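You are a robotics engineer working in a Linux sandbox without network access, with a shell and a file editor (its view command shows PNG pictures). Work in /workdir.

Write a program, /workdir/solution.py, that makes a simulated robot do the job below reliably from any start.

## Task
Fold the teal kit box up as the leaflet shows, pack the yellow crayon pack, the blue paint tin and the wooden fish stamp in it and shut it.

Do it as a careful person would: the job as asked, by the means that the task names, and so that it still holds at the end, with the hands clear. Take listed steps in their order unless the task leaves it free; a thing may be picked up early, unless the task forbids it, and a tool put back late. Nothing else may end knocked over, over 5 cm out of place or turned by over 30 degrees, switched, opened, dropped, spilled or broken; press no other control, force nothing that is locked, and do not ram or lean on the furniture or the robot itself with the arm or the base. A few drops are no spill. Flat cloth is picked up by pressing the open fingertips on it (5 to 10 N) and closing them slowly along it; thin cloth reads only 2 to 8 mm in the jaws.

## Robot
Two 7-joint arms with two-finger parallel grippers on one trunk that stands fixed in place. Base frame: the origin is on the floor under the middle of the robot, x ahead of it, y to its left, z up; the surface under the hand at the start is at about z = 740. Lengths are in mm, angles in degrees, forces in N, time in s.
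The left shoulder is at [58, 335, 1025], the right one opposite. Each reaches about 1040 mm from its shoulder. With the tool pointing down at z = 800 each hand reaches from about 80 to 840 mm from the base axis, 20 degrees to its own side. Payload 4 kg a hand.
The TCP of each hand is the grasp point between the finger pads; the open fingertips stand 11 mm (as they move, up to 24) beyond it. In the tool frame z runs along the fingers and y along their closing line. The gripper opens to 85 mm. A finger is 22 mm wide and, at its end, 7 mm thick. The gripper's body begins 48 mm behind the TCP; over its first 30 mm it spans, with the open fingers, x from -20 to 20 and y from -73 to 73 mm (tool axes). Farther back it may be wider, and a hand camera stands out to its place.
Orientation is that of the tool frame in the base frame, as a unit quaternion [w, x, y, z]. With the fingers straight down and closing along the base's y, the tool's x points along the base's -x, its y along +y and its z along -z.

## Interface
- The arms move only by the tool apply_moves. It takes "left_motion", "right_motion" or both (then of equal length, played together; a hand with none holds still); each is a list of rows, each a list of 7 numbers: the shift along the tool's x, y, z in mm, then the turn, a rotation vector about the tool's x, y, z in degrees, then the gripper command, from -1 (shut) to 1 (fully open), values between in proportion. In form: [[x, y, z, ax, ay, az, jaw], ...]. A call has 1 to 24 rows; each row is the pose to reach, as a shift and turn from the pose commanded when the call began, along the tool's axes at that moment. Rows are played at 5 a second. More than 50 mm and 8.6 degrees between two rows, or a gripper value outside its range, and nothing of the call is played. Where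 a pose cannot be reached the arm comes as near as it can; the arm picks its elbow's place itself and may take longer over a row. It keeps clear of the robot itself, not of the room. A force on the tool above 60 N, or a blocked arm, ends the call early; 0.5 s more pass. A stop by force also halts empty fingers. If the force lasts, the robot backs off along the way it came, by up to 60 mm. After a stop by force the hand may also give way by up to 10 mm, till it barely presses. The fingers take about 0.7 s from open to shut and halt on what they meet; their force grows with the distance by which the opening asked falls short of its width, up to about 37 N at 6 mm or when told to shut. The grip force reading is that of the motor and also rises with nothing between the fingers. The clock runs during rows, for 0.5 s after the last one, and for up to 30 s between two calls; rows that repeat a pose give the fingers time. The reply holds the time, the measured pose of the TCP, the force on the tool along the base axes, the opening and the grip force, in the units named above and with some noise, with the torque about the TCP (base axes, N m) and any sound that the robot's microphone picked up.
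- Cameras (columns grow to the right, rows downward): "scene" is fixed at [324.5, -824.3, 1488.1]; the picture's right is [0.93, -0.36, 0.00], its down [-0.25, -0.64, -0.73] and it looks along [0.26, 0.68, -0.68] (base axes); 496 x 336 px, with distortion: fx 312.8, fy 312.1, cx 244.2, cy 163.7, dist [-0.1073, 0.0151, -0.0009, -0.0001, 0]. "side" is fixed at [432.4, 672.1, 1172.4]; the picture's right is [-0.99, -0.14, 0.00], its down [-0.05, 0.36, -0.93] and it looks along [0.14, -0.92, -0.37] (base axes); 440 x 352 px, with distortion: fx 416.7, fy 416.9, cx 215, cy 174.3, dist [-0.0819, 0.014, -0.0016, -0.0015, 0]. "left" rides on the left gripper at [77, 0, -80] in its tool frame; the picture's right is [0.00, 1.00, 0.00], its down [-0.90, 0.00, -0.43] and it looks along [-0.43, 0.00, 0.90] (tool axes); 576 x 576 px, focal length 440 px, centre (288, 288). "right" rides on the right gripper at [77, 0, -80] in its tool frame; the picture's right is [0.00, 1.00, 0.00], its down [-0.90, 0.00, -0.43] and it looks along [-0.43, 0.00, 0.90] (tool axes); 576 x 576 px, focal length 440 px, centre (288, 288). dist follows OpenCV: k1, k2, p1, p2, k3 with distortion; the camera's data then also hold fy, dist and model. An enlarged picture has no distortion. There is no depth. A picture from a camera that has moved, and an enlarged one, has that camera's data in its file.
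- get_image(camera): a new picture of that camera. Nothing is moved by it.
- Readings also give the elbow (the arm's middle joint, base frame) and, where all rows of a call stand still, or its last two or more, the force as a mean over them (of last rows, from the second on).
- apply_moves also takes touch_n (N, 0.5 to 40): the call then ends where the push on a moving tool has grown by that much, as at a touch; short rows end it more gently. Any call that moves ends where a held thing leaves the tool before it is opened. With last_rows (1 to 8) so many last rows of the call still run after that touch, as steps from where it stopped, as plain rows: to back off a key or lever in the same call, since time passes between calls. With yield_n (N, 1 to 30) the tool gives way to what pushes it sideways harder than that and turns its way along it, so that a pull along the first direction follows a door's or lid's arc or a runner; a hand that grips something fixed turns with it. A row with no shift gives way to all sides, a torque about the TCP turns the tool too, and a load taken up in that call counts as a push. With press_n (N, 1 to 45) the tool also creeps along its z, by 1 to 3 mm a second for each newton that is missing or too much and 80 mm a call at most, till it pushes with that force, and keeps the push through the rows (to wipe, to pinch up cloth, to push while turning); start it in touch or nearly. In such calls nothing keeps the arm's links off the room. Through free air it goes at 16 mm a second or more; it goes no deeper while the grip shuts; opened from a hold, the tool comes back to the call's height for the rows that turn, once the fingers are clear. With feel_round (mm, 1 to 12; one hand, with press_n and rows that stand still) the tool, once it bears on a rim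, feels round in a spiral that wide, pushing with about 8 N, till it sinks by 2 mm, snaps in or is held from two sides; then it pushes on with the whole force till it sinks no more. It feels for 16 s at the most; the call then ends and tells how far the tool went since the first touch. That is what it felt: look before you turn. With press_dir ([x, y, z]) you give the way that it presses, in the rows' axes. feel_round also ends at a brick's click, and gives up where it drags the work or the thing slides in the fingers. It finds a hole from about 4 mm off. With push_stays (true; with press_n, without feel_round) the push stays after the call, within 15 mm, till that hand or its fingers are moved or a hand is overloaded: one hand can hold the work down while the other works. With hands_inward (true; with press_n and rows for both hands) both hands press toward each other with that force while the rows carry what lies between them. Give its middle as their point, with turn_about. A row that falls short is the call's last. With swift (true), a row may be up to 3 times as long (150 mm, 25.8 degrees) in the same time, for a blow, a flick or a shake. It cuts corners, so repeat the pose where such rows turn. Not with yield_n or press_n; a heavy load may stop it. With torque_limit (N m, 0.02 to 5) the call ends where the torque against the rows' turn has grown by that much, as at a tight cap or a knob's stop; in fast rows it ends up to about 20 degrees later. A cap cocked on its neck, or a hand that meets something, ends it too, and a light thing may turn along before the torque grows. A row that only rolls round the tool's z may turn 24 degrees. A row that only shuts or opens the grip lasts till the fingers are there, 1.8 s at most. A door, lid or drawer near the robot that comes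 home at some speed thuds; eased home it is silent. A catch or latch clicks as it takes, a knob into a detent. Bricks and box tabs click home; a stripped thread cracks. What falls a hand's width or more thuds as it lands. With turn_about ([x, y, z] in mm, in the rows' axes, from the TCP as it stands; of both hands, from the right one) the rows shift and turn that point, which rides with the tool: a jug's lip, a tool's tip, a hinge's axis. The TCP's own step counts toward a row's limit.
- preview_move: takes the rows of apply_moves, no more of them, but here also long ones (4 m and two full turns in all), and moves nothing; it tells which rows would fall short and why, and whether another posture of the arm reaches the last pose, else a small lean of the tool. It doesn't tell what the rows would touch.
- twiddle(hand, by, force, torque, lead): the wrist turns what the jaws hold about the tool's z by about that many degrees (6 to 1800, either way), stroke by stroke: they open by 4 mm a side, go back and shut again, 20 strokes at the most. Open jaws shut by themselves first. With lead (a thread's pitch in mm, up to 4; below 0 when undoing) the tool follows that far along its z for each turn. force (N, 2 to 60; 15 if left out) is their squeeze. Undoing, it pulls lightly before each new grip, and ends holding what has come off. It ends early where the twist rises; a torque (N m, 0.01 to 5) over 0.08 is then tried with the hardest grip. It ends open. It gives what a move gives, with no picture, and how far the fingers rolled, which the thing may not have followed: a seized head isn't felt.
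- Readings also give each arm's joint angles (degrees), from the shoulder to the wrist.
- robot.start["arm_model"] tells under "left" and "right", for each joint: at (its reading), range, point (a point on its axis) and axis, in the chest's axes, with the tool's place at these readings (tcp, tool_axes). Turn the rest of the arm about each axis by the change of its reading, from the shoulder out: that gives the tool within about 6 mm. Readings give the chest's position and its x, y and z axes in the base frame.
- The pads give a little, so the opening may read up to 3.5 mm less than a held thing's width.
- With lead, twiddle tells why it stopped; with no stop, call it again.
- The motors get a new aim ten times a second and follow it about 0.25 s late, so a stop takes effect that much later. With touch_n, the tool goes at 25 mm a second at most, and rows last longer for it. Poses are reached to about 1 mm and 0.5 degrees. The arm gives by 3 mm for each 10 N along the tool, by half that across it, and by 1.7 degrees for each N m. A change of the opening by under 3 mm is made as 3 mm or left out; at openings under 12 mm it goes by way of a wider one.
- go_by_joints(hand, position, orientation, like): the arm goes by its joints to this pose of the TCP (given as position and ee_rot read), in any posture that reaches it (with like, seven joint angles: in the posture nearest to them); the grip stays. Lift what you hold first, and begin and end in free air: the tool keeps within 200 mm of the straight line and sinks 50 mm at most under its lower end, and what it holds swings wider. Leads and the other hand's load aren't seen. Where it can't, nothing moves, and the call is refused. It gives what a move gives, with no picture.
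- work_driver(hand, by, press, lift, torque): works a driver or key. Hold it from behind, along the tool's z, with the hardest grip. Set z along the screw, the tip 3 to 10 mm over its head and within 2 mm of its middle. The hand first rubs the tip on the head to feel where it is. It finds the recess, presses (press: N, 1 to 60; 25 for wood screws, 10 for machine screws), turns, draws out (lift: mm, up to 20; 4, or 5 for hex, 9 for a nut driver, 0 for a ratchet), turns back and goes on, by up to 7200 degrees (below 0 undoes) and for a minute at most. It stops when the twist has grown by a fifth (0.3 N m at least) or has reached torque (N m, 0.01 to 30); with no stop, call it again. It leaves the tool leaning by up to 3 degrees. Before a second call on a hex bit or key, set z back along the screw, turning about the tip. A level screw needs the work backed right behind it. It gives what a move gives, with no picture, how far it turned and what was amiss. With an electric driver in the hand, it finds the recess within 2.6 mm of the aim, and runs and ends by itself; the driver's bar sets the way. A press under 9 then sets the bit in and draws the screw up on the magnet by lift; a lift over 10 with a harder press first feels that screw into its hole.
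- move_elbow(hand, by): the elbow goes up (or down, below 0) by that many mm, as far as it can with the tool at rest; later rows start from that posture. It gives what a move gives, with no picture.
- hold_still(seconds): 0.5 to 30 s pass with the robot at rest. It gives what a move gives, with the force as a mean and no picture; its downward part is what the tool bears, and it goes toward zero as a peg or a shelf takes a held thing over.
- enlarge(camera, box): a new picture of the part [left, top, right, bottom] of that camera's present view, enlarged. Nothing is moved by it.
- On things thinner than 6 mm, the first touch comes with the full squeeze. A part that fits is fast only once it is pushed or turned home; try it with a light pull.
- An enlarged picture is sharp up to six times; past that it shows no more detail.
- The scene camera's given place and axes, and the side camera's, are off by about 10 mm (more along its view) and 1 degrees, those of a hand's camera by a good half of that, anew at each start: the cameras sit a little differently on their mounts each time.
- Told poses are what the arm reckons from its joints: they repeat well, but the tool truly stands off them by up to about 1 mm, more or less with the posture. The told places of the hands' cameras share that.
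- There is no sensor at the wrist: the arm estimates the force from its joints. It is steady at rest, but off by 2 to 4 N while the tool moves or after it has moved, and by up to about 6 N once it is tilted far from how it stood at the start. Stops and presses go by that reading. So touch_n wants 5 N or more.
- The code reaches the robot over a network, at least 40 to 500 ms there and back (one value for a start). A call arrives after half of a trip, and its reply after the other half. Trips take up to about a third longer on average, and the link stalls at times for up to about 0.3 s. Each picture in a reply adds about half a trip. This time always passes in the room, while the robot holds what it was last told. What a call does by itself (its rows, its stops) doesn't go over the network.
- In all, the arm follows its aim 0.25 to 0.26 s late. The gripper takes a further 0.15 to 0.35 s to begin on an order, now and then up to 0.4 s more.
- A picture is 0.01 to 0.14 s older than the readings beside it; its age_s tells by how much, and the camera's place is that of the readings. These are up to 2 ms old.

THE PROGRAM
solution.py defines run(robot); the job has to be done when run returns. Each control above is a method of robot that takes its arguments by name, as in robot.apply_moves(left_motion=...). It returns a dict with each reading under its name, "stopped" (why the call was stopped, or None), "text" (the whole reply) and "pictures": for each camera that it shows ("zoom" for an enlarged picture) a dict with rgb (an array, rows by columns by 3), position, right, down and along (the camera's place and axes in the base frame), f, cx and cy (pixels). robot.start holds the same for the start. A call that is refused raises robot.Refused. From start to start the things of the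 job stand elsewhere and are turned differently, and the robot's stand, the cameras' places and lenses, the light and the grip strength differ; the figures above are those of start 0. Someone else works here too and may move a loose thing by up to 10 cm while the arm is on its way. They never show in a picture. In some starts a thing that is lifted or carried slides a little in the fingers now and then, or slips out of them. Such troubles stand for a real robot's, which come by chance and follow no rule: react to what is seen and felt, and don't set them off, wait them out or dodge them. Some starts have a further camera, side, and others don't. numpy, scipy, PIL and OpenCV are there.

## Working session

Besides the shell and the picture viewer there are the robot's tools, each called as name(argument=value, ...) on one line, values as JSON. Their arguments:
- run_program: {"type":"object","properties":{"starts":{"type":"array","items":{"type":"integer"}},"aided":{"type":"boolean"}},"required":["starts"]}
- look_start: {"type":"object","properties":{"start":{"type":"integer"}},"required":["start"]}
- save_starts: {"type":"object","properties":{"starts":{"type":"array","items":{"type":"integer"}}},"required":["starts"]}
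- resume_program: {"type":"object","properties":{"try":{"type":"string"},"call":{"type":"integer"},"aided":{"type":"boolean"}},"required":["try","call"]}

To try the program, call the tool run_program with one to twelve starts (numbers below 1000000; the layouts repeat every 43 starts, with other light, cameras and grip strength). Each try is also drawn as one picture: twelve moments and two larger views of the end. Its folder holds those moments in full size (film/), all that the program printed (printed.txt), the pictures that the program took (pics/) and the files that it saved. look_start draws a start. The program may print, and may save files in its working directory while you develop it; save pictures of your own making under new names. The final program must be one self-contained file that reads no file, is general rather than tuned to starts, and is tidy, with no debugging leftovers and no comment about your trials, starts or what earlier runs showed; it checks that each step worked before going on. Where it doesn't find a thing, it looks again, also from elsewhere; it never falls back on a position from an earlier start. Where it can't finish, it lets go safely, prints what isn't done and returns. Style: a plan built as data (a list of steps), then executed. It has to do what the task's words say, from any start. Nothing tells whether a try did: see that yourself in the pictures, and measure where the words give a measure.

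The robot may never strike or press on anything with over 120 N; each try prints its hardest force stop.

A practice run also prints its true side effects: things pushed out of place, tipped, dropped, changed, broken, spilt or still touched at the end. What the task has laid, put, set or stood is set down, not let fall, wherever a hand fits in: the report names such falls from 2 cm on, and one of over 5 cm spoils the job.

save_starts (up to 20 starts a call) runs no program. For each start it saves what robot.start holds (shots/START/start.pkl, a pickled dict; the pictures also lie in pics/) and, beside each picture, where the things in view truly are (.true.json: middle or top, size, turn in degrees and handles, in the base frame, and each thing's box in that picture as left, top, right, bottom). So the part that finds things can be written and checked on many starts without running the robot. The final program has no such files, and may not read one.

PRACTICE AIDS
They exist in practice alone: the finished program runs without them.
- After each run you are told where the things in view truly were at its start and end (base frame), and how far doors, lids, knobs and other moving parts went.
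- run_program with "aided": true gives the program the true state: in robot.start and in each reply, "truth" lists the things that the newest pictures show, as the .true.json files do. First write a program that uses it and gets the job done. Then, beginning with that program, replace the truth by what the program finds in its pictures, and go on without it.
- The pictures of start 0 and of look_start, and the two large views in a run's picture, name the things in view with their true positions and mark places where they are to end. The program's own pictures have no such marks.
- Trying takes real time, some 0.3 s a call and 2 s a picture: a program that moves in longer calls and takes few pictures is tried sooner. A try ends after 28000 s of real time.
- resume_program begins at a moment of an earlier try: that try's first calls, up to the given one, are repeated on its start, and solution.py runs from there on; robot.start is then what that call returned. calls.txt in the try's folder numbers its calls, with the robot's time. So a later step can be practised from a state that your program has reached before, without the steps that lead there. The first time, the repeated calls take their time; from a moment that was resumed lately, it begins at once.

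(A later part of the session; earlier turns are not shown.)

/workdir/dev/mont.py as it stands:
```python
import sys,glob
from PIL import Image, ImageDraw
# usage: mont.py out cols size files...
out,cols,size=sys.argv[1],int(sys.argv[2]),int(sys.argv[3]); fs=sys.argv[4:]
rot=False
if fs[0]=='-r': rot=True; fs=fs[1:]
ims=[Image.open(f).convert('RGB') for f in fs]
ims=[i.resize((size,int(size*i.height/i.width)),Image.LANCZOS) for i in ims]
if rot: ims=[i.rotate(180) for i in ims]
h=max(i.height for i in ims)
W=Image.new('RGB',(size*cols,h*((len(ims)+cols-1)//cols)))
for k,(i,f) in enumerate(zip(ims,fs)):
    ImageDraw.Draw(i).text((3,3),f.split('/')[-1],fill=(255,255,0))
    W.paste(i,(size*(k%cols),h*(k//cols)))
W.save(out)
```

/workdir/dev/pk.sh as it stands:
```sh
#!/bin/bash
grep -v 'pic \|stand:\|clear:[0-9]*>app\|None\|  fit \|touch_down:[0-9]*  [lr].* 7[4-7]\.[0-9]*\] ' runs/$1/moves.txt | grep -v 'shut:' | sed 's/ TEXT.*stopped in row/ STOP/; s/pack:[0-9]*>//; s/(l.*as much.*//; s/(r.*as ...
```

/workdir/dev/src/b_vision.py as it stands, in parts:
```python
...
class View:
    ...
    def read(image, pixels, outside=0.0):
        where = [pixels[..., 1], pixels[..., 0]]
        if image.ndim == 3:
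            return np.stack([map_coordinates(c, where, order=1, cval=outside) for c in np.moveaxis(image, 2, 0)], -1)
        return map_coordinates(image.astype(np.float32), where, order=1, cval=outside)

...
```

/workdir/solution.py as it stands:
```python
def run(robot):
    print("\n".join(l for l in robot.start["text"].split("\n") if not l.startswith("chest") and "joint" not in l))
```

resume_program(try="076_start4338", call=27)

```text
start 4338: the program ran to its end; ended at 69 s after 0 calls; force stops 1, the hardest at 60 N; side effects: none; picture: runs/078_start4338/film.png
truly, at the start (base frame, mm): teal kit box middle [492.0, -102.0, 741.0], turned -164.0 degrees; yellow crayon pack middle [598.0, 218.0, 757.0], turned -99.0 degrees; teal kit box inside top [493.0, -103.0, 743.0], turned -164.0 degrees; blue paint tin middle [514.0, 231.0, 757.0], turned -99.0 degrees; wooden fish stamp middle [432.0, 243.0, 758.0], turned -99.0 degrees; teal kit box left side middle [606.0, -68.0, 741.0], turned to 0.0 degrees (shut 90.0, open 0.0); teal kit box back wall middle [527.0, -220.0, 741.0], turned to -0.0 degrees (shut 90.0, open 0.0); teal kit box left back ear middle [640.0, -186.0, 741.0], turned to 0.0 degrees (shut 90.0, open 0.0); teal kit box front wall middle [458.0, 17.0, 741.0], turned to -0.0 degrees (shut 90.0, open 0.0); teal kit box right side middle [379.0, -135.0, 741.0], turned to 0.0 degrees (shut 90.0, open 0.0); teal kit box left front ear middle [571.0, 49.0, 741.0], turned to -0.0 degrees (shut 90.0, open 0.0); teal kit box wall top middle [449.0, 45.0, 741.0], turned to -0.0 degrees (shut 90.0, open 0.0); goods board middle [514.0, 231.0, 744.0], turned -99.0 degrees; teal kit box right back ear middle [413.0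, -252.0, 741.0], turned to 0.0 degrees (shut 90.0, open 0.0); teal kit box inner wall middle [441.0, 74.0, 741.0], turned to 0.0 degrees (shut 90.0, open 0.0); teal kit box right front ear middle [345.0, -17.0, 741.0], turned to -0.0 degrees (shut 90.0, open 0.0)
truly, at the end (base frame, mm): teal kit box middle [498.0, -101.0, 741.0], turned -163.0 degrees; yellow crayon pack middle [598.0, 218.0, 757.0], turned -99.0 degrees; teal kit box inside top [498.0, -102.0, 743.0], turned -163.0 degrees; blue paint tin middle [514.0, 231.0, 757.0], turned -99.0 degrees; wooden fish stamp middle [432.0, 243.0, 758.0], turned -99.0 degrees; teal kit box right side middle [385.0, -135.0, 742.0], turned to 0.0 degrees (shut 90.0, open 0.0); teal kit box right back ear middle [420.0, -252.0, 742.0], turned to 0.1 degrees (shut 90.0, open 0.0); teal kit box right front ear middle [349.0, -18.0, 742.0], turned to 0.3 degrees (shut 90.0, open 0.0); teal kit box back wall middle [534.0, -219.0, 741.0], turned to 0.0 degrees (shut 90.0, open 0.0); teal kit box front wall middle [462.0, 17.0, 742.0], turned to 0.2 degrees (shut 90.0, open 0.0); teal kit box left side middle [611.0, -67.0, 742.0], turned to 0.2 degrees (shut 90.0, open 0.0); teal kit box wall top middle [453.0, 46.0, 742.0], turned to -0.0 degrees (shut 90.0, open 0.0); teal kit box left front ear middle [575.0, 51.0, 742.0], turned to 0.2 degrees (shut 90.0, open 0.0); teal kit box inner wall middle [445.0, 74.0, 742.0], turned to -0.0 degrees (shut 90.0, open 0.0); teal kit box right lid wing middle [466.0, -366.0, 742.0], turned to 0.0 degrees (shut 90.0, open 0.0); teal kit box left back ear middle [646.0, -184.0, 742.0], turned to 0.3 degrees (shut 90.0, open 0.0)
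truly, parts that move: teal kit box left side turns from 90 (shut) to 0 (open) degrees: 0 at the start, 0 to 0.2 on the way, 0.2 at the end; teal kit box back wall turns from 90 (shut) to 0 (open) degrees: -0 at the start, -0 to -0 on the way, 0 at the end; teal kit box left back ear turns from 90 (shut) to 0 (open) degrees: 0 at the start, 0 to 0.3 on the way, 0.3 at the end; teal kit box front wall turns from 90 (shut) to 0 (open) degrees: -0 at the start, -0 to 0.2 on the way, 0.2 at the end; teal kit box right side turns from 90 (shut) to 0 (open) degrees: 0 at the start, 0 to 0 on the way, 0 at the end; teal kit box left front ear turns from 90 (shut) to 0 (open) degrees: -0 at the start, -0 to 0.2 on the way, 0.2 at the end; teal kit box wall top turns from 90 (shut) to 0 (open) degrees: -0 at the start, -0 to -0 on the way, -0 at the end; teal kit box right back ear turns from 90 (shut) to 0 (open) degrees: 0 at the start, 0 to 0.1 on the way, 0.1 at the end
t: 68.4
left_position: [510.8, -52.3, 930.2]
left_ee_rot: [0.048, -0.143, 0.951, -0.271]
left_force: [-1.0, 0.3, -0.9]
left_wrist_torque: [-0.1, -0.06, -0.22]
left_finger_gap: 0.0
left_finger_force: 0.0
left_elbow: [334.8, 351.0, 1343.1]
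right_position: [348.1, -146.7, 764.4]
right_ee_rot: [-0.008, -0.148, 0.989, -0.003]
right_force: [2.8, -0.4, 3.8]
right_wrist_torque: [0.1, 0.47, 0.05]
right_finger_gap: 0.0
right_finger_force: 26.2
right_elbow: [368.0, -350.0, 1310.9]
stops so far: 1, the hardest at 60 N
```

resume_program(try="076_start4338", call=26)

```text
start 4338: the program ran to its end; ended at 66 s after 0 calls; force stops 1, the hardest at 60 N; side effects: kitbox is still touched; picture: runs/079_start4338/film.png
truly, at the start (base frame, mm): teal kit box middle [492.0, -102.0, 741.0], turned -164.0 degrees; yellow crayon pack middle [598.0, 218.0, 757.0], turned -99.0 degrees; teal kit box inside top [493.0, -103.0, 743.0], turned -164.0 degrees; blue paint tin middle [514.0, 231.0, 757.0], turned -99.0 degrees; wooden fish stamp middle [432.0, 243.0, 758.0], turned -99.0 degrees; teal kit box left side middle [606.0, -68.0, 741.0], turned to 0.0 degrees (shut 90.0, open 0.0); teal kit box back wall middle [527.0, -220.0, 741.0], turned to -0.0 degrees (shut 90.0, open 0.0); teal kit box left back ear middle [640.0, -186.0, 741.0], turned to 0.0 degrees (shut 90.0, open 0.0); teal kit box front wall middle [458.0, 17.0, 741.0], turned to -0.0 degrees (shut 90.0, open 0.0); teal kit box right side middle [379.0, -135.0, 741.0], turned to 0.0 degrees (shut 90.0, open 0.0); teal kit box left front ear middle [571.0, 49.0, 741.0], turned to -0.0 degrees (shut 90.0, open 0.0); teal kit box wall top middle [449.0, 45.0, 741.0], turned to -0.0 degrees (shut 90.0, open 0.0); goods board middle [514.0, 231.0, 744.0], turned -99.0 degrees; teal kit box right back ear middle [413.0, -252.0, 741.0], turned to 0.0 degrees (shut 90.0, open 0.0); teal kit box inner wall middle [441.0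, 74.0, 741.0], turned to 0.0 degrees (shut 90.0, open 0.0); teal kit box right front ear middle [345.0, -17.0, 741.0], turned to -0.0 degrees (shut 90.0, open 0.0)
truly, at the end (base frame, mm): teal kit box middle [498.0, -101.0, 741.0], turned -163.0 degrees; yellow crayon pack middle [598.0, 218.0, 757.0], turned -99.0 degrees; teal kit box inside top [498.0, -102.0, 743.0], turned -163.0 degrees; blue paint tin middle [514.0, 231.0, 757.0], turned -99.0 degrees; wooden fish stamp middle [432.0, 243.0, 758.0], turned -99.0 degrees; teal kit box right side middle [385.0, -135.0, 742.0], turned to 0.0 degrees (shut 90.0, open 0.0); teal kit box front wall middle [462.0, 17.0, 742.0], turned to 0.2 degrees (shut 90.0, open 0.0); teal kit box left side middle [611.0, -67.0, 742.0], turned to 0.2 degrees (shut 90.0, open 0.0); teal kit box wall top middle [453.0, 46.0, 742.0], turned to -0.0 degrees (shut 90.0, open 0.0); teal kit box right back ear middle [421.0, -252.0, 742.0], turned to 0.1 degrees (shut 90.0, open 0.0); teal kit box right front ear middle [349.0, -18.0, 742.0], turned to 0.3 degrees (shut 90.0, open 0.0); teal kit box left front ear middle [575.0, 51.0, 742.0], turned to 0.2 degrees (shut 90.0, open 0.0); teal kit box inner wall middle [445.0, 74.0, 742.0], turned to -0.0 degrees (shut 90.0, open 0.0); teal kit box back wall middle [534.0, -219.0, 741.0], turned to 0.0 degrees (shut 90.0, open 0.0); teal kit box left back ear middle [646.0, -184.0, 742.0], turned to 0.3 degrees (shut 90.0, open 0.0); teal kit box right lid wing middle [466.0, -366.0, 742.0], turned to 0.0 degrees (shut 90.0, open 0.0)
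truly, parts that move: teal kit box left side turns from 90 (shut) to 0 (open) degrees: 0 at the start, 0 to 0.2 on the way, 0.2 at the end; teal kit box back wall turns from 90 (shut) to 0 (open) degrees: -0 at the start, -0 to -0 on the way, 0 at the end; teal kit box left back ear turns from 90 (shut) to 0 (open) degrees: 0 at the start, 0 to 0.3 on the way, 0.3 at the end; teal kit box front wall turns from 90 (shut) to 0 (open) degrees: -0 at the start, -0 to 0.2 on the way, 0.2 at the end; teal kit box right side turns from 90 (shut) to 0 (open) degrees: 0 at the start, 0 to 0 on the way, 0 at the end; teal kit box left front ear turns from 90 (shut) to 0 (open) degrees: -0 at the start, -0 to 0.2 on the way, 0.2 at the end; teal kit box wall top turns from 90 (shut) to 0 (open) degrees: -0 at the start, -0 to -0 on the way, -0 at the end; teal kit box right back ear turns from 90 (shut) to 0 (open) degrees: 0 at the start, 0 to 0.1 on the way, 0.1 at the end
t: 66.0
left_position: [510.7, -62.1, 765.4]
left_ee_rot: [0.05, -0.143, 0.95, -0.275]
left_force: [-1.4, 0.6, 6.9]
left_wrist_torque: [-0.15, 0.1, -0.1]
left_finger_gap: 0.5
left_finger_force: 0.0
left_elbow: [393.8, 277.0, 1275.1]
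right_position: [348.1, -146.7, 764.3]
right_ee_rot: [-0.008, -0.148, 0.989, -0.003]
right_force: [2.7, -0.4, 3.8]
right_wrist_torque: [0.09, 0.46, 0.05]
right_finger_gap: 0.0
right_finger_force: 26.2
right_elbow: [368.0, -350.0, 1310.9]
stops so far: 1, the hardest at 60 N
stopped in row 3 (left hand): the force on the tool passed its limit at 60 N (the readings are from after the stop); the commanded pose is now the measured one
```

```bash
cd /workdir; cat runs/076_start4306/printed.txt | cut -c1-100; sed -n 245,420p runs/076_start4306/calls.txt | awk '{printf "%s:%d%s ", $1,$2,substr($4,1,1)}'; echo; ls runs/076_start4306/pics | grep png | tail -46 | tr '\n' ' '; python3 dev/mont.py dev/m.png 8 240 $(ls runs/076_start4306/pics/*.png | tail -44 | head -32)
```

```text
pack the crayon pack: the move was stopped: stopped in row 15 (left hand): the held thing left the t
pack the paint tin: the move was stopped: stopped in row 5 (left hand): the held thing left the tool
The box is folded, packed and shut.
245:550g 246:551g 247:555a 248:559a 249:561a 250:563a 251:565a 252:566a 253:567a 254:568a 255:568g 256:571a 257:574a 258:576a 259:578a 260:580a 261:581a 262:582a 263:586a 264:587a 265:590a 266:595a 267:599h 268:602a 269:604a 270:606a 271:609a 272:612a 273:612g 274:612g 275:614a 276:618a 277:618g 278:619g 279:622a 280:626a 281:628a 282:630a 283:631a 284:632a 285:634a 286:634g 287:637a 288:643a 289:645a 290:648a 291:653h 292:655a 293:658a 294:659a 295:662a 296:664a 297:667a 298:667g 299:667g 300:672a 301:674a 302:674g 303:679a 304:680g 305:685a 306:688a 307:690a 308:691a 309:693a 310:694a 311:698a 312:700a 313:702a 314:704a 315:708a 316:708g 317:708g 318:715a 319:717a 320:717g 321:718a 322:719g 323:723a 324:723g 325:727a 326:730a 327:733a 328:737a 329:738a 330:740a 331:742a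 332:745a 333:747a 334:749a 335:752a 336:754a 337:755a 338:755g 339:759a 340:761a 341:765a 342:766a 343:770a 344:772a 345:774a 346:775a 347:775g 348:776a 349:779a 350:782a 351:783a 352:785a 353:787a 354:790a 355:793a 356:793g 357:794g 358:800a 359:802a 360:803g 361:809a 362:809g 363:814a 364:818a 365:820a 366:821a 367:822a 368:824a 369:825a 370:827a 371:831a 372:835a 373:835g 374:835g 375:840a 376:842a 377:842g 378:848a 379:848g 380:853a 381:856a 382:858a 383:859a 384:861a 385:863a 386:867a 387:867g 388:868a 389:871a 390:874a 391:875a 392:877a 393:879a 394:883a 395:887a 396:887g 397:888g 398:894a 399:896a 400:897g 401:901a 402:901g 403:905a 404:908a 405:910a 406:911a 407:913a 408:914a 409:917a 410:918g 411:919a 412:922a 413:925a 414:926a 415:928a 416:930a 417:933a 418:937a 419:937g 420:937g 
203_left.png 219_right.png 220_left.png 222_left.png 231_right.png 232_left.png 241_right.png 284_right.png 285_left.png 288_right.png 289_left.png 299_right.png 318_right.png 319_left.png 322_right.png 323_left.png 332_right.png 345_right.png 346_left.png 349_left.png 351_left.png 364_right.png 365_left.png 368_left.png 370_left.png 372_left.png 387_left.png 396_left.png 406_right.png 407_left.png 410_left.png 412_left.png 424_right.png 425_left.png 428_left.png 430_left.png 439_left.png 448_right.png 449_left.png 452_left.png 454_left.png 463_left.png 472_right.png 473_left.png 503_right.png 504_left.png 
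```

View /workdir/dev/m.png

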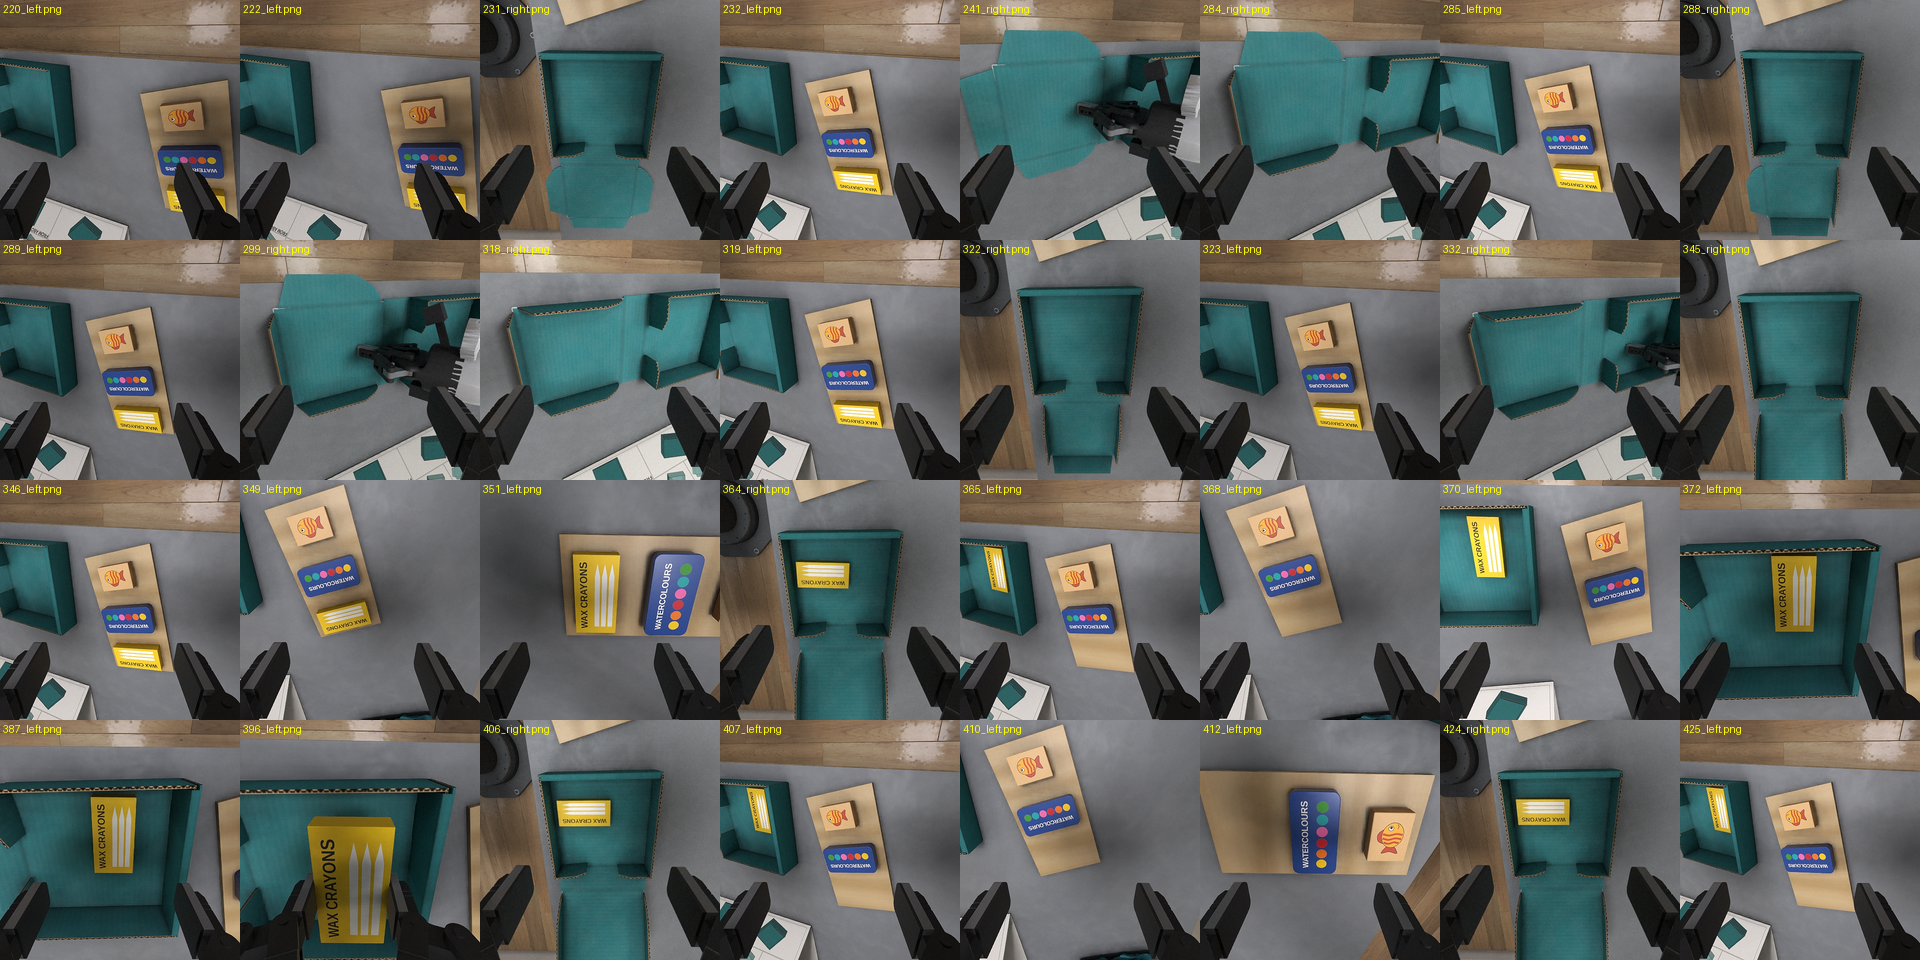

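```bash
cd /workdir; python3 - <<'E'
import glob,re,numpy as np
H={'crayon pack':18,'paint tin':19,'fish stamp':20}
res={}
for f in sorted(glob.glob('runs/05[89]_*/moves.txt')+glob.glob('runs/06[015678]_*/moves.txt')):
    L=open(f).read().split('\n')
    for i,l in enumerate(L):
        if ' pic left' in l and 'carry:' in l and L[i+1].startswith('   find') and 'err' in L[i+1]:
            m=re.match(r'   find (\w+ \w+) .* z(.*)',L[i+1]); n=m.group(1)
            res.setdefault(n,[]).append(round(float(m.group(2))-740-H[n]/2))
for k in res: print(k,sorted(res[k]))
E
grep -h "left the tool" runs/*/moves.txt | cut -c1-175 | sed 's/TEXT.*stopped in/ /' | head; grep -l "left the tool" runs/*/moves.txt runs/*/printed.txt | tr '\n' ' '
```

```text
crayon pack [63, 64, 65, 71, 71, 71, 72, 72, 72, 73, 73, 73, 73, 73, 73, 73, 73, 73, 74, 74, 74, 74, 74, 74, 75, 75]
paint tin [70, 70, 72, 72, 72, 72, 72, 72, 72, 72, 74, 74, 74, 74, 74, 74, 74, 74, 74, 74, 76, 76, 76]
fish stamp [73, 74, 74, 74, 74, 74, 75, 75, 75, 75, 75, 75, 75, 76, 76, 76, 76]
[321] 796 packed:1013>look:598>clear:583>approach:485  l:[-18.2 224.9  30.3] F[-1.5  1.2 -0.2] g0  box[-1.3  1.2] -0.3   row 4 (left hand): the held thing left 
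[154] 327 lock_front:899>raise_front:853  l:[  0.5 189.1  10.1] F[0.8 0.4 0.1] g30 h2=6 h1=10 box[-0.5 -0.8] -0.7   row 4 (left hand): the held thing left the t
[159] 373 lock_front:899>raise_front:853  l:[  0.7 189.3   7.1] F[-1.2  0.5 -1.6] g30 h1=9 h2=5 box[-0.1 -0.9] 0.5   row 4 (left hand): the held thing left the 
[183] 421 lock_front:899>raise_front:853  l:[  1.1 190.4   5.3] F[-0.   0.9 -2.3] g30 h1=8 h2=4 box[ 0.2 -0.5] -0.5   row 3 (left hand): the held thing left the
[207] 470 lock_front:899>raise_front:853  l:[  1.  190.2   9.5] F[-0.4  1.1 -2.6] g30 h1=10 h2=5 box[0.3 0.2] -0.4   row 4 (left hand): the held thing left the 
[154] 375 lock_front:899>raise_front:853  l:[  1.6 189.    9. ] F[-1.2  0.2 -1. ] g30 h2=2 h1=12 box[-0.5 -1.3] 0.1   row 4 (left hand): the held thing left the
[178] 423 lock_front:899>raise_front:853  l:[  0.8 190.5   8.8] F[-1.3  1.1 -0.2] g30 h2=2 h1=11 box[-0.9  0.5] 0.2   row 4 (left hand): the held thing left the
[202] 476 lock_front:899>raise_front:853  l:[  0.8 190.3   8.4] F[-0.8 -0.   0.6] g30 h2=2 h1=11 box[-0.8 -0.3] 0.2   row 4 (left hand): the held thing left the
[226] 526 lock_front:899>raise_front:853  l:[  2.3 190.1   9.1] F[ 0.1  1.1 -0.9] g30 h2=2 h1=11 box[-0.7 -0.1] 0.3   row 4 (left hand): the held thing left the
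[250] 577 lock_front:899>raise_front:853  l:[  0.8 190.3  11.3] F[-0.8  0.7 -0.4] g30 h2=3 h1=13 box[-0.9  0.6] 0.3   row 5 (left hand): the held thing left the
runs/050_start0/moves.txt runs/058_start17/moves.txt runs/058_start21/moves.txt runs/058_start4/moves.txt runs/061_start101/moves.txt runs/061_start104/moves.txt runs/061_start105/moves.txt runs/065_start12/moves.txt runs/068_start105/moves.txt runs/025_start11/printed.txt runs/028_start11/printed.txt runs/050_start0/printed.txt runs/058_start17/printed.txt runs/058_start21/printed.txt runs/058_start4/printed.txt runs/061_start101/printed.txt runs/061_start104/printed.txt runs/061_start105/printed.txt runs/065_start12/printed.txt runs/068_start105/printed.txt runs/076_start4306/printed.txt runs/076_start4308/printed.txt 
```

```bash
cd /workdir; grep "left the tool" runs/05[08]*/moves.txt runs/06*/moves.txt | grep carry | sed 's/runs.//; s/moves.txt//; s/pack:[0-9]*>//; s/ F\[.*stopped in/ /; s/(left.*//' | cut -c1-120; for r in 058_start17 058_start21 058_start4 061_start101 061_start104 061_start105 068_start105; do grep -B3 "carry.*left the tool" runs/$r/moves.txt | grep -c . ; done | tr '\n' ' '; grep -B8 "find crayon.* z81[234]" runs/05[89]*/moves.txt runs/06*/moves.txt | grep -v "pic\|find.*None" | sed 's/runs.//; s/moves.txt//; s/pack:[0-9]*>//; s/ F\[.*\] g/ g/; s/TEXT.*//' | cut -c1-120 | head -16
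```

```text
068_start105/:[272] 653 carry:1085  l:[128.1 273.6  63.8]  row 5 
068_start105/:[336] 809 carry:1086  l:[ 12.9 129.   72.9]  row 9 
0 0 0 0 0 0 9 065_start12/-[83] 766 carry:1320>carry:1076  l:[-23.4  30.1  75.7] g48  box[0.8 1.1] 0.3
065_start12/-[84] 767 carry:1320>carry:1077  l:[-29.5  25.8  76.2] g48  box[0.8 1.1] 0.3
065_start12/:   find crayon pack [454.1 -86.1  -0. ] err [-11.9   0.9  -0. ] z814.0
--
066_start12/-[77] 751 carry:1320>carry:1076  l:[-21.3  29.9  75.9] g48  box[2.7 0.2] 1.5
066_start12/-[78] 752 carry:1320>carry:1077  l:[-28.7  26.3  76.4] g48  box[2.7 0.2] 1.5
066_start12/:   find crayon pack [454.5 -85.4   0.4] err [-12.5   1.6   1.4] z813.0
--
067_start12/-[41] 664 carry:1329>carry:1085  l:[-20.7 159.2  76. ] g48  box[-1.4 -0.9] 0.3
067_start12/-[42] 666 carry:1329>carry:1086  l:[-30.2  25.2  75. ] g48  box[-1.4 -0.9] 0.3
067_start12/:   find crayon pack [452.1 -87.5  -0.4] err [-13.9   0.5   0.6] z812.0
```

```bash
cd /workdir; python3 dev/mont.py dev/m.png 9 210 $(ls runs/076_start4309/pics/*_left.png | tail -10 | head -9) $(ls runs/076_start4310/pics/*_left.png | tail -14 | head -9) $(ls runs/076_start4336/pics/*_left.png | tail -14| head -9)
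```

```text
(no output)
```

View /workdir/dev/m.png

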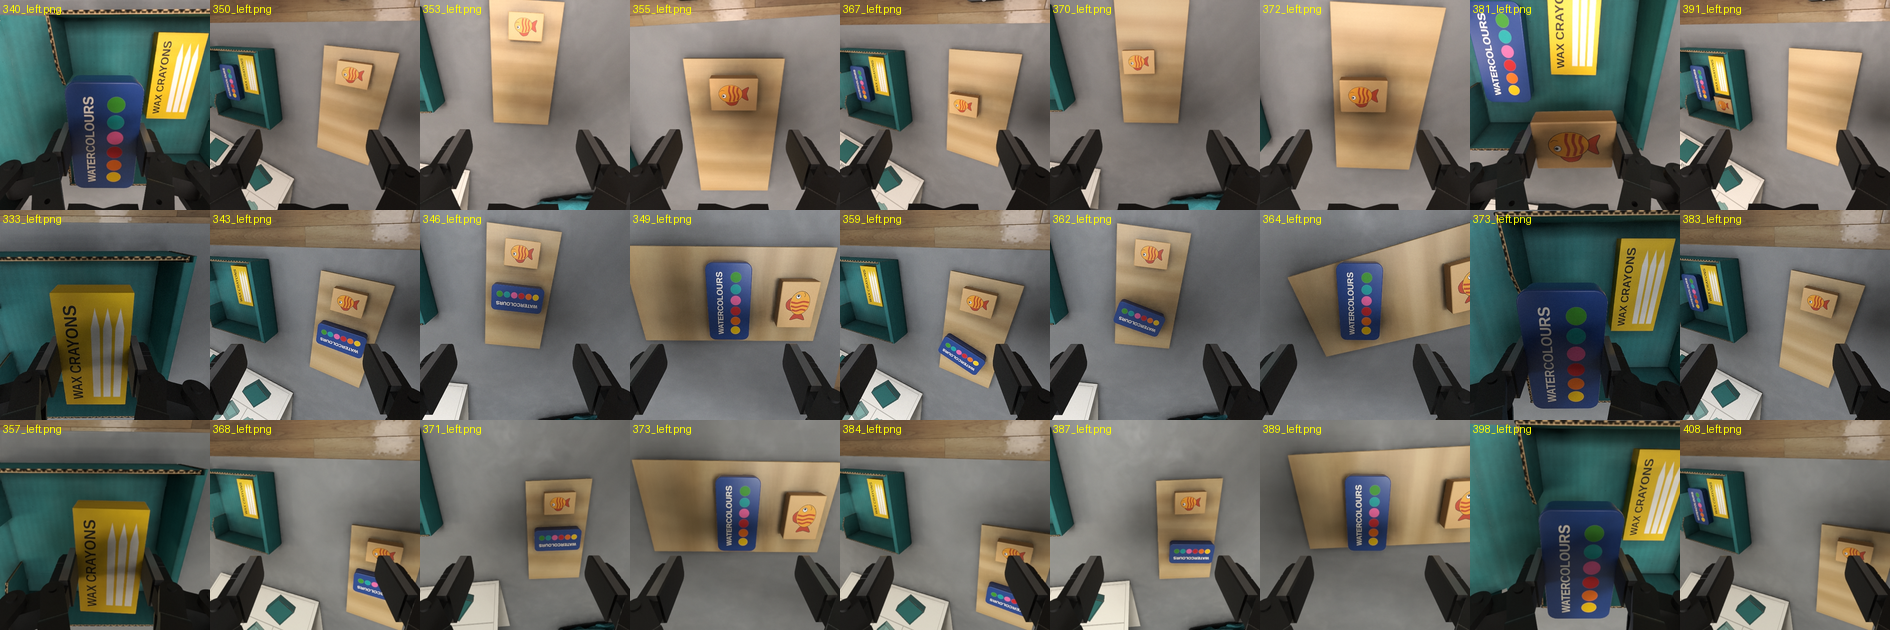

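```bash
cd /workdir; cat dev/build.sh; grep -n "CARRY\|TRIES" dev/src/*.py; md5sum dev/solution_072.py; wc -l dev/src/*.py
```

```text
#!/bin/bash
# build.sh [final | stop-title]
cd /workdir
python3 - "$@" <<'P'
import sys,glob
s='\n\n\n'.join(open(f).read().strip('\n') for f in sorted(glob.glob('dev/src/*.py')))+'\n'
a=sys.argv[1] if len(sys.argv)>1 else ''
if a!='final': s+=open('dev/tail.py').read()+f'STOP={a!r}\n'
open('solution.py','w').write(s); compile(s,'solution.py','exec'); print(s.count('\n'),'lines')
P
dev/src/e_job.py:440:CARRY = 76.0
dev/src/e_job.py:447:    arms.move({hand: [job.at(hand, finger, CARRY * Z, frame)]})
dev/src/e_job.py:544:        job.descend(LEFT, finger, (top - 10) * Z, CARRY, grasp)
dev/src/e_job.py:557:    underside = frame.to_base([[vec(-reach, y, CARRY - 2) for y in ys] for reach in range(length)])
dev/src/e_job.py:566:    arms.shift(LEFT, (CARRY - job.tip(LEFT, finger)[2]) * Z, 15)
dev/src/e_job.py:567:    arms.move({LEFT: [job.at(LEFT, finger, CARRY * Z, target)]}, 20)
dev/src/e_job.py:680:TRIES = 5
dev/src/e_job.py:685:    for tries in range(1, TRIES + 1):
f314f12ff6c1f1a6ced4d6e90e8e11d8  dev/solution_072.py
  138 dev/src/a_model.py
  180 dev/src/b_vision.py
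   84 dev/src/c_goods.py
  128 dev/src/d_arms.py
  706 dev/src/e_job.py
 1236 total
```

```bash
cd /workdir; sed -n 1,330p dev/src/e_job.py
```

```text
# ---------------------------------------------------------------- working at the box

def lookout(x, y, z, axes):
    """A station from which an open hand looks: how it is held, and its place in the box frame."""
    return Finger(axes, np.zeros(3), OPEN), vec(x, y, z)


OVER = lookout(0, 53, 260, lean(yaw=-90))
BEHIND = lookout(-60, -300, 220, lean(-25))
ASIDE = lookout(-60, 300, 220, lean(25))
AHEAD = lookout(-20, 195, 220, lean(20))
ACROSS = lookout(-60, 100, 200, lean(yaw=90))
ROOM = Frame(0, 0, 0)


class Job:
    """What is known of the box, and the moves and looks that the steps are made of."""

    def __init__(self, robot):
        self.robot, self.arms = robot, Arms(robot)
        self.frame = None
        self.angles = {}        # of the creases
        self.loose = set()      # the creases that are measured at each look
        self.mounts = {}
        self.views = {}
        self.berth = None       # where the box is being slid to
        self.tries = 0          # of the present step
        self.mislaid = False    # the thing in hand did not get to its place, and is to be taken up again

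    def at(self, hand, finger, place, frame=None):
        """The aim that brings the finger's point to a place in the box frame, or in the given frame."""
        frame = frame or self.frame
        point = frame.to_base(place)
        axes = reaching(hand, point, frame.axes @ finger.axes, finger.point)
        return Aim(point - axes @ finger.point, axes, finger.gap)

    def tip(self, hand, finger):
        place, axes, _ = self.arms.measured(hand)
        return self.frame.from_base(place + axes @ finger.point)

    def trace(self, hand, finger, places, stride=40.0, rest=0):
        self.arms.move({hand: [self.at(hand, finger, place) for place in places] + [STAY] * rest}, stride)

    def descend(self, hand, finger, place, height=75.0, frame=None):
        """Go over a place and come down to it gently."""
        self.arms.move({hand: [self.at(hand, finger, vec(*place[:2], height), frame)]})
        self.arms.catch_up(hand)
        aim = self.at(hand, finger, place, frame)
        if self.arms.move({hand: [aim]}, 10, touch=12) or self.arms.measured(hand).place[2] > aim.place[2] + 5:
            raise Trouble(f"something is in the way of the {hand} hand")

    def hold(self, hand, spot, to_y, force):
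        """Pin the card with one hand, and see with the other that it lies where it was last seen."""
        other, station = (RIGHT, BEHIND) if hand == LEFT else (LEFT, ASIDE)
        finger = fingertip(lean(to_y))
        self.stand({other: station, hand: (finger, vec(*spot, 120))})
        self.descend(hand, finger, vec(*spot, CARD + 11), 50)
        wanted = self.arms.force(hand) + force * Z
        self.trace(hand, finger, [vec(*spot, CARD + 1 - 0.5 * force)], 6, rest=1)
        for _ in range(3):
            self.arms.bear(hand, wanted)
        frame, _, share = fit_box([self.view(other)], self.frame, self.angles)
        if share < 0.25 or math.dist(frame[:2], self.frame[:2]) > 12:
            raise Trouble("the box has moved")

    def clear(self):
        """Let go of the card and raise both hands."""
        for hand in SHOULDERS:
            place, axes, gap = self.arms.measured(hand)
            if gap > self.arms.aim[hand].gap + 1.5:
                self.arms.grip(hand, min(gap + 20, OPEN))
            if place[2] < TABLE + 150:
                back = place + 20 * (Z - axes[:, 2])
                way = [place, place + 4 * Z, back, vec(*back[:2], TABLE + 170)]
                self.arms.approach(hand, [Aim(point) for point in way], 30)

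    def stand(self, stations, frame=None):
        """Send hands to stations round the box, one after the other. Stations keep to the robot's axes."""
        frame = (frame or self.frame)._replace(yaw=0)
        for hand, station in stations.items():
            self.arms.approach(hand, [self.at(hand, *station, frame)])

    def view(self, camera):
        picture = self.robot.get_image(camera=camera)["pictures"][camera]
        self.views[camera] = View(picture, camera, self.mounts.get(camera, np.zeros(6)))
        return self.views[camera]

    def look(self, *questions, station=OVER):
        """Measure the box's place and creases. A question lists the states that some creases may now be in."""
        self.clear()
        for place in (station, station, BEHIND if station is OVER else OVER, station):
            self.stand({LEFT: ASIDE, RIGHT: place})
            views = [self.view(RIGHT), self.view(LEFT)]
            before = self.frame
            fits = [self.measure(views, before, questions)]
            if fits[0][2] < 0.5:
                fits.append(self.measure(views, search_box(views, self.angles, before, 130, 36), questions))
            frame, angles, share = max(fits, key=lambda fit: fit[2])
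            if share < 0.3:
                self.frame = search_box(views + [self.view("scene")], self.angles, before, 250, 36)
                continue
            self.frame, self.angles = frame, angles
            if place is station and math.dist(frame[:2], before[:2]) < 40:
                return
        raise Trouble("the box is not to be seen")

    def measure(self, views, frame, questions):
        angles = dict(self.angles)
        for states in questions:
            angles.update(likeliest(views, frame, angles, states))
        return fit_box(views, frame, angles, sorted(self.loose))


# ---------------------------------------------------------------- bringing the box within reach

WORK_X = 490.0


def survey(job):
    """Find the blank, and learn from it how the hands' cameras sit on their mounts."""
    for hand in (RIGHT, LEFT):
        with suppress(job.robot.Refused):
            job.arms.unfold(hand)
    views = [job.view(camera) for camera in ("scene", LEFT, RIGHT)]
    job.frame, job.mounts = search_box(views, {}, Frame(550, -100, 0), 350, 60), {}
    views = []
    for stations in ({RIGHT: BEHIND, LEFT: ACROSS}, {LEFT: ASIDE, RIGHT: OVER}):
        job.stand(stations)
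        views += [job.view(RIGHT), job.view(LEFT)]
    job.frame = search_box(views, {}, job.frame, 130, 12)
    job.frame, _, share = fit_box(views, job.frame, {}, calibrate=True, reaches=(20, 14, 8, 4, 3))
    if share < 0.6:
        raise Trouble("the pictures of the blank do not agree")
    job.mounts = {view.camera: view.mount for view in views}


def surveyed(job):
    return bool(job.mounts)


def table_edge(job, least):
    """The first x from least on at which the right hand feels the table, beyond the end of the lid."""
    finger, y = fingertip(lean(), x=-11), job.frame.y - 440
    job.descend(RIGHT, finger, vec(least, y, 6), frame=ROOM)
    for x in np.arange(least, job.frame.x, 15):
        if job.arms.move({RIGHT: [job.at(RIGHT, finger, vec(x, y, -6), ROOM)]}, 3, touch=7):
            job.clear()
            return x
        job.arms.move({RIGHT: [job.at(RIGHT, finger, vec(x + on, y, 6), ROOM) for on in (0, 15)]})
    raise Trouble("the table's edge was not found")


def free_to(job, x):
    """The y up to which the table is clear ahead of the front wall, if the box lies at this x."""
    job.stand({LEFT: ASIDE}, job.frame._replace(x=x))
    view = job.view(LEFT)
    ys = job.frame.y + np.arange(100, 372, 2.0)
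    taken = is_foreign(*np.moveaxis(view.from_above(view.rgb, x + np.arange(-85, 110, 2.0), ys, 6), 2, 0))
    taken = cv2.morphologyEx(taken.astype(np.uint8), cv2.MORPH_OPEN, np.ones((5, 5), np.uint8)).any(axis=0)
    return ys[taken].min(initial=ys[-1])


def slide(job, room, most_y):
    """Pull the box by its near side till it lies square to the robot, with so much room ahead of its middle."""
    x = job.berth.x if job.berth else table_edge(job, min(job.frame.x, WORK_X) - 110) + 110
    job.berth = Frame(x, min(free_to(job, x) - room, most_y), 0)
    if berthed(job):
        return
    finger, spot = fingertip(lean(yaw=-90), 36), vec(-93, -35, 28)
    job.descend(RIGHT, finger, spot)
    if job.arms.grip(RIGHT, 0) < 1.5:
        raise Trouble("the near side was missed")
    job.arms.move({RIGHT: [job.at(RIGHT, finger, spot, job.berth)._replace(gap=0), STAY]}, 10)
    job.frame = job.berth


def berthed(job, *_):
    off = np.subtract(job.frame, job.berth or math.inf)
    return abs(off[0]) < 10 and -20 < off[1] < 8 and abs(off[2]) < 3


def slid(job, *_):
    job.look()
    return berthed(job)


# ---------------------------------------------------------------- folding

def rim(hinge, out, length, angle):
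    """The point so far from a crease on the outer face of a panel that stands at this angle."""
    return hinge + length * (cos(angle) * out + sin(angle) * Z) - CARD / 2 * (cos(angle) * Z - sin(angle) * out)


def behind_rim(hinge, out, length, angle):
    """Where a fingertip pushes a panel over: under its rim while it rises, on its face once it is past upright."""
    if angle > 90:
        return rim(hinge, out, length - 12, angle)
    place = rim(hinge, out, length - np.interp(angle, (40, 80), (6, 0)), angle)
    return vec(*place[:2], max(place[2] - 12, 1.5))


def butt(job, hand, finger, edge, out, push):
    """Push a finger against the rim of a flat panel. It bears on the table, or it would ride up over the card.

    Where the panel overhangs the table, the finger stays just high enough not to catch the table's edge.
    """
    start = vec(*(edge + 6 * out)[:2], -3.5)
    job.descend(hand, finger, start + 10 * Z, 65)
    job.trace(hand, finger, [start], 4, rest=1)
    if job.tip(hand, finger)[2] < -1.8:
        start[2] = 0.6
    job.trace(hand, finger, [start, start - 6 * out, start - (6 + push) * out], 4, rest=1)


# its length; the finger that pries it up, with its force; the finger that pushes it over; how far it is
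# overbent so that it springs back to about upright; the least angle at which it may then stand
Fold = namedtuple("Fold", "length pry force push overbend least")
FAR_EDGE, NEAR_EDGE = fingertip(lean(), x=11), fingertip(lean(), x=-11)
FOLDS = {
    "far side": Fold(53.5, FAR_EDGE, 17, FAR_EDGE, 165, 78),
    "near side": Fold(53.5, NEAR_EDGE, 17, NEAR_EDGE, 165, 78),
    "far wing": Fold(45.5, FAR_EDGE, 20, FAR_EDGE, 165, 87),
    "near wing": Fold(45.5, NEAR_EDGE, 20, NEAR_EDGE, 165, 87),
    "flap": Fold(45.0, fingertip(lean(-10), 30, y=-15), 19, fingertip(lean(-15), y=7, back=1.3), 136, 65),
}


def pry(job, name):
    """Push on the rim of a flat panel till the card is about to slide, and lift it by friction."""
    length, finger, force = FOLDS[name][:3]
    hinge, out = PANELS[name].hinge, PANELS[name].out
    butt(job, RIGHT, finger, rim(hinge, out, length, 0), out, 0.6 * force)
    depth, lack = 0.65 * force, 2.0
    while lack >= 2 and depth < 26:
        depth = min(depth + lack, 26)
        job.trace(RIGHT, finger, [rim(hinge, out, length - depth, 0) + 0.5 * Z], 3, rest=1)
        lack = force - job.arms.force(RIGHT) @ job.frame.axes @ out
    slipped = length - (job.tip(RIGHT, finger) - hinge) @ out
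    if depth - slipped < 5:
        raise Trouble(f"the finger rode up over the {name}")
    job.frame = Frame(*job.frame.to_base(-slipped * out)[:2], job.frame.yaw)
    job.trace(RIGHT, finger, [rim(hinge, out, length - np.interp(a, (35, 56), (depth - slipped, 8)), a) - Z
                              for a in np.linspace(5, 56, 14)] + [rim(hinge, out, length + 8, 56)], 6)


def bend(job, name):
    """Get behind a short panel, prying it up if it lies flat, and overbend it."""
    length, _, _, finger, overbend, _ = FOLDS[name]
    hinge, out = PANELS[name].hinge, PANELS[name].out
    job.loose.add(name)
    if job.angles.get(name, 0) < 15:
        pry(job, name)
    outside = rim(hinge, out, length + 6, 0)
    job.descend(RIGHT, finger, outside + 7.5 * Z, 65)
    job.trace(RIGHT, finger, [outside + 2.5 * Z]
              + [behind_rim(hinge, out, length, a) for a in np.linspace(12, overbend, 20)])
    job.arms.wait(3.5)
    back = [behind_rim(hinge, out, length, a) for a in np.linspace(overbend, 60, 6)]
    job.trace(RIGHT, finger, back + [vec(*back[-1][:2], 85)], 16)


def unbent(job, names):
    return [name for name in names if job.angles.get(name, 0) < FOLDS[name].least]


def fold(job, names, hold):
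    job.hold(LEFT, *hold)
    for name in unbent(job, names):
        bend(job, name)


def ear_states(job, names):
    """Ears may get bent outward as their side is overbent."""
    ears = [ear for ear, p in PANELS.items() if p.parent in names and job.angles.get(ear, 0) < 60]
    return [[{ear: angle} for angle in (-35, -15, 0)] for ear in ears]


def stand_up(job, names, _):
    questions = [[{name: angle} for angle in (85, 70, 55, 25, 0)] for name in names if name != "flap"]
    if "flap" in names:
        job.look([{"flap": angle} for angle in (85, 70, 55, 25, 0)], station=BEHIND)
        job.loose.discard("flap")
    job.look(*questions, *ear_states(job, names))
    return not unbent(job, names)


def untucked(job, names):
    return [name for name in names if job.angles.get(name, 0) < 60]


def tuck_ear(job, hand, finger, name):
    """Swing an ear in round its upright crease, well past square."""
    hinge = PANELS[name].hinge
    sx, sy = np.sign(hinge[:2])

    def behind_ear(angle):
        along, off = vec(-sx * sin(angle), sy * cos(angle)), vec(sx * cos(angle), sy * sin(angle))
        clearance = CARD / 2 + np.abs(off) @ (11, 7.5, 0)
        return vec(91.5 * sx, hinge[1], np.interp(angle, (20, 100), (8, 22))) + 42 * along + clearance * off

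    job.descend(hand, finger, behind_ear(-65))
    job.trace(hand, finger, [behind_ear(a) for a in np.linspace(-55, 165, 21)])
    job.arms.wait(3.5)
    job.trace(hand, finger, [behind_ear(a) for a in np.linspace(150, 70, 5)] + [vec(*behind_ear(70)[:2], 80)])


def tuck_ears(job, names, hand):
    if hand == LEFT:
        job.hold(RIGHT, (0, -25), -28, 30)
    else:
        job.hold(LEFT, (0, 20), 35, 30)
    for name in untucked(job, names):
        tuck_ear(job, hand, fingertip(lean(15 if hand == LEFT else -10)), name)


def tucked(job, names, _):
    job.look(*([{name: angle} for angle in (90, 20, 0, -35)] for name in names))
    return not untucked(job, names)


FRONT = 111.8   # from the front crease to the rim of the inner wall, lying flat
STRIP = ("front wall", "wall top", "inner wall")
LOCKED = dict(zip(STRIP, (90, 82, 98)))
STRIP_STATES = [dict(zip(STRIP, angles)) for angles in (
    (45, 15, 0), (33, 20, 0), (20, 15, 5), (55, 30, 10), (52, 56, 35), (70, 60, 45), (0, 6, 0), (0, 0, 0))]


def square_sides(job):
    """Push both sides upright, which brings the tops of the front ears down level."""
    for sx in (1, -1):
```

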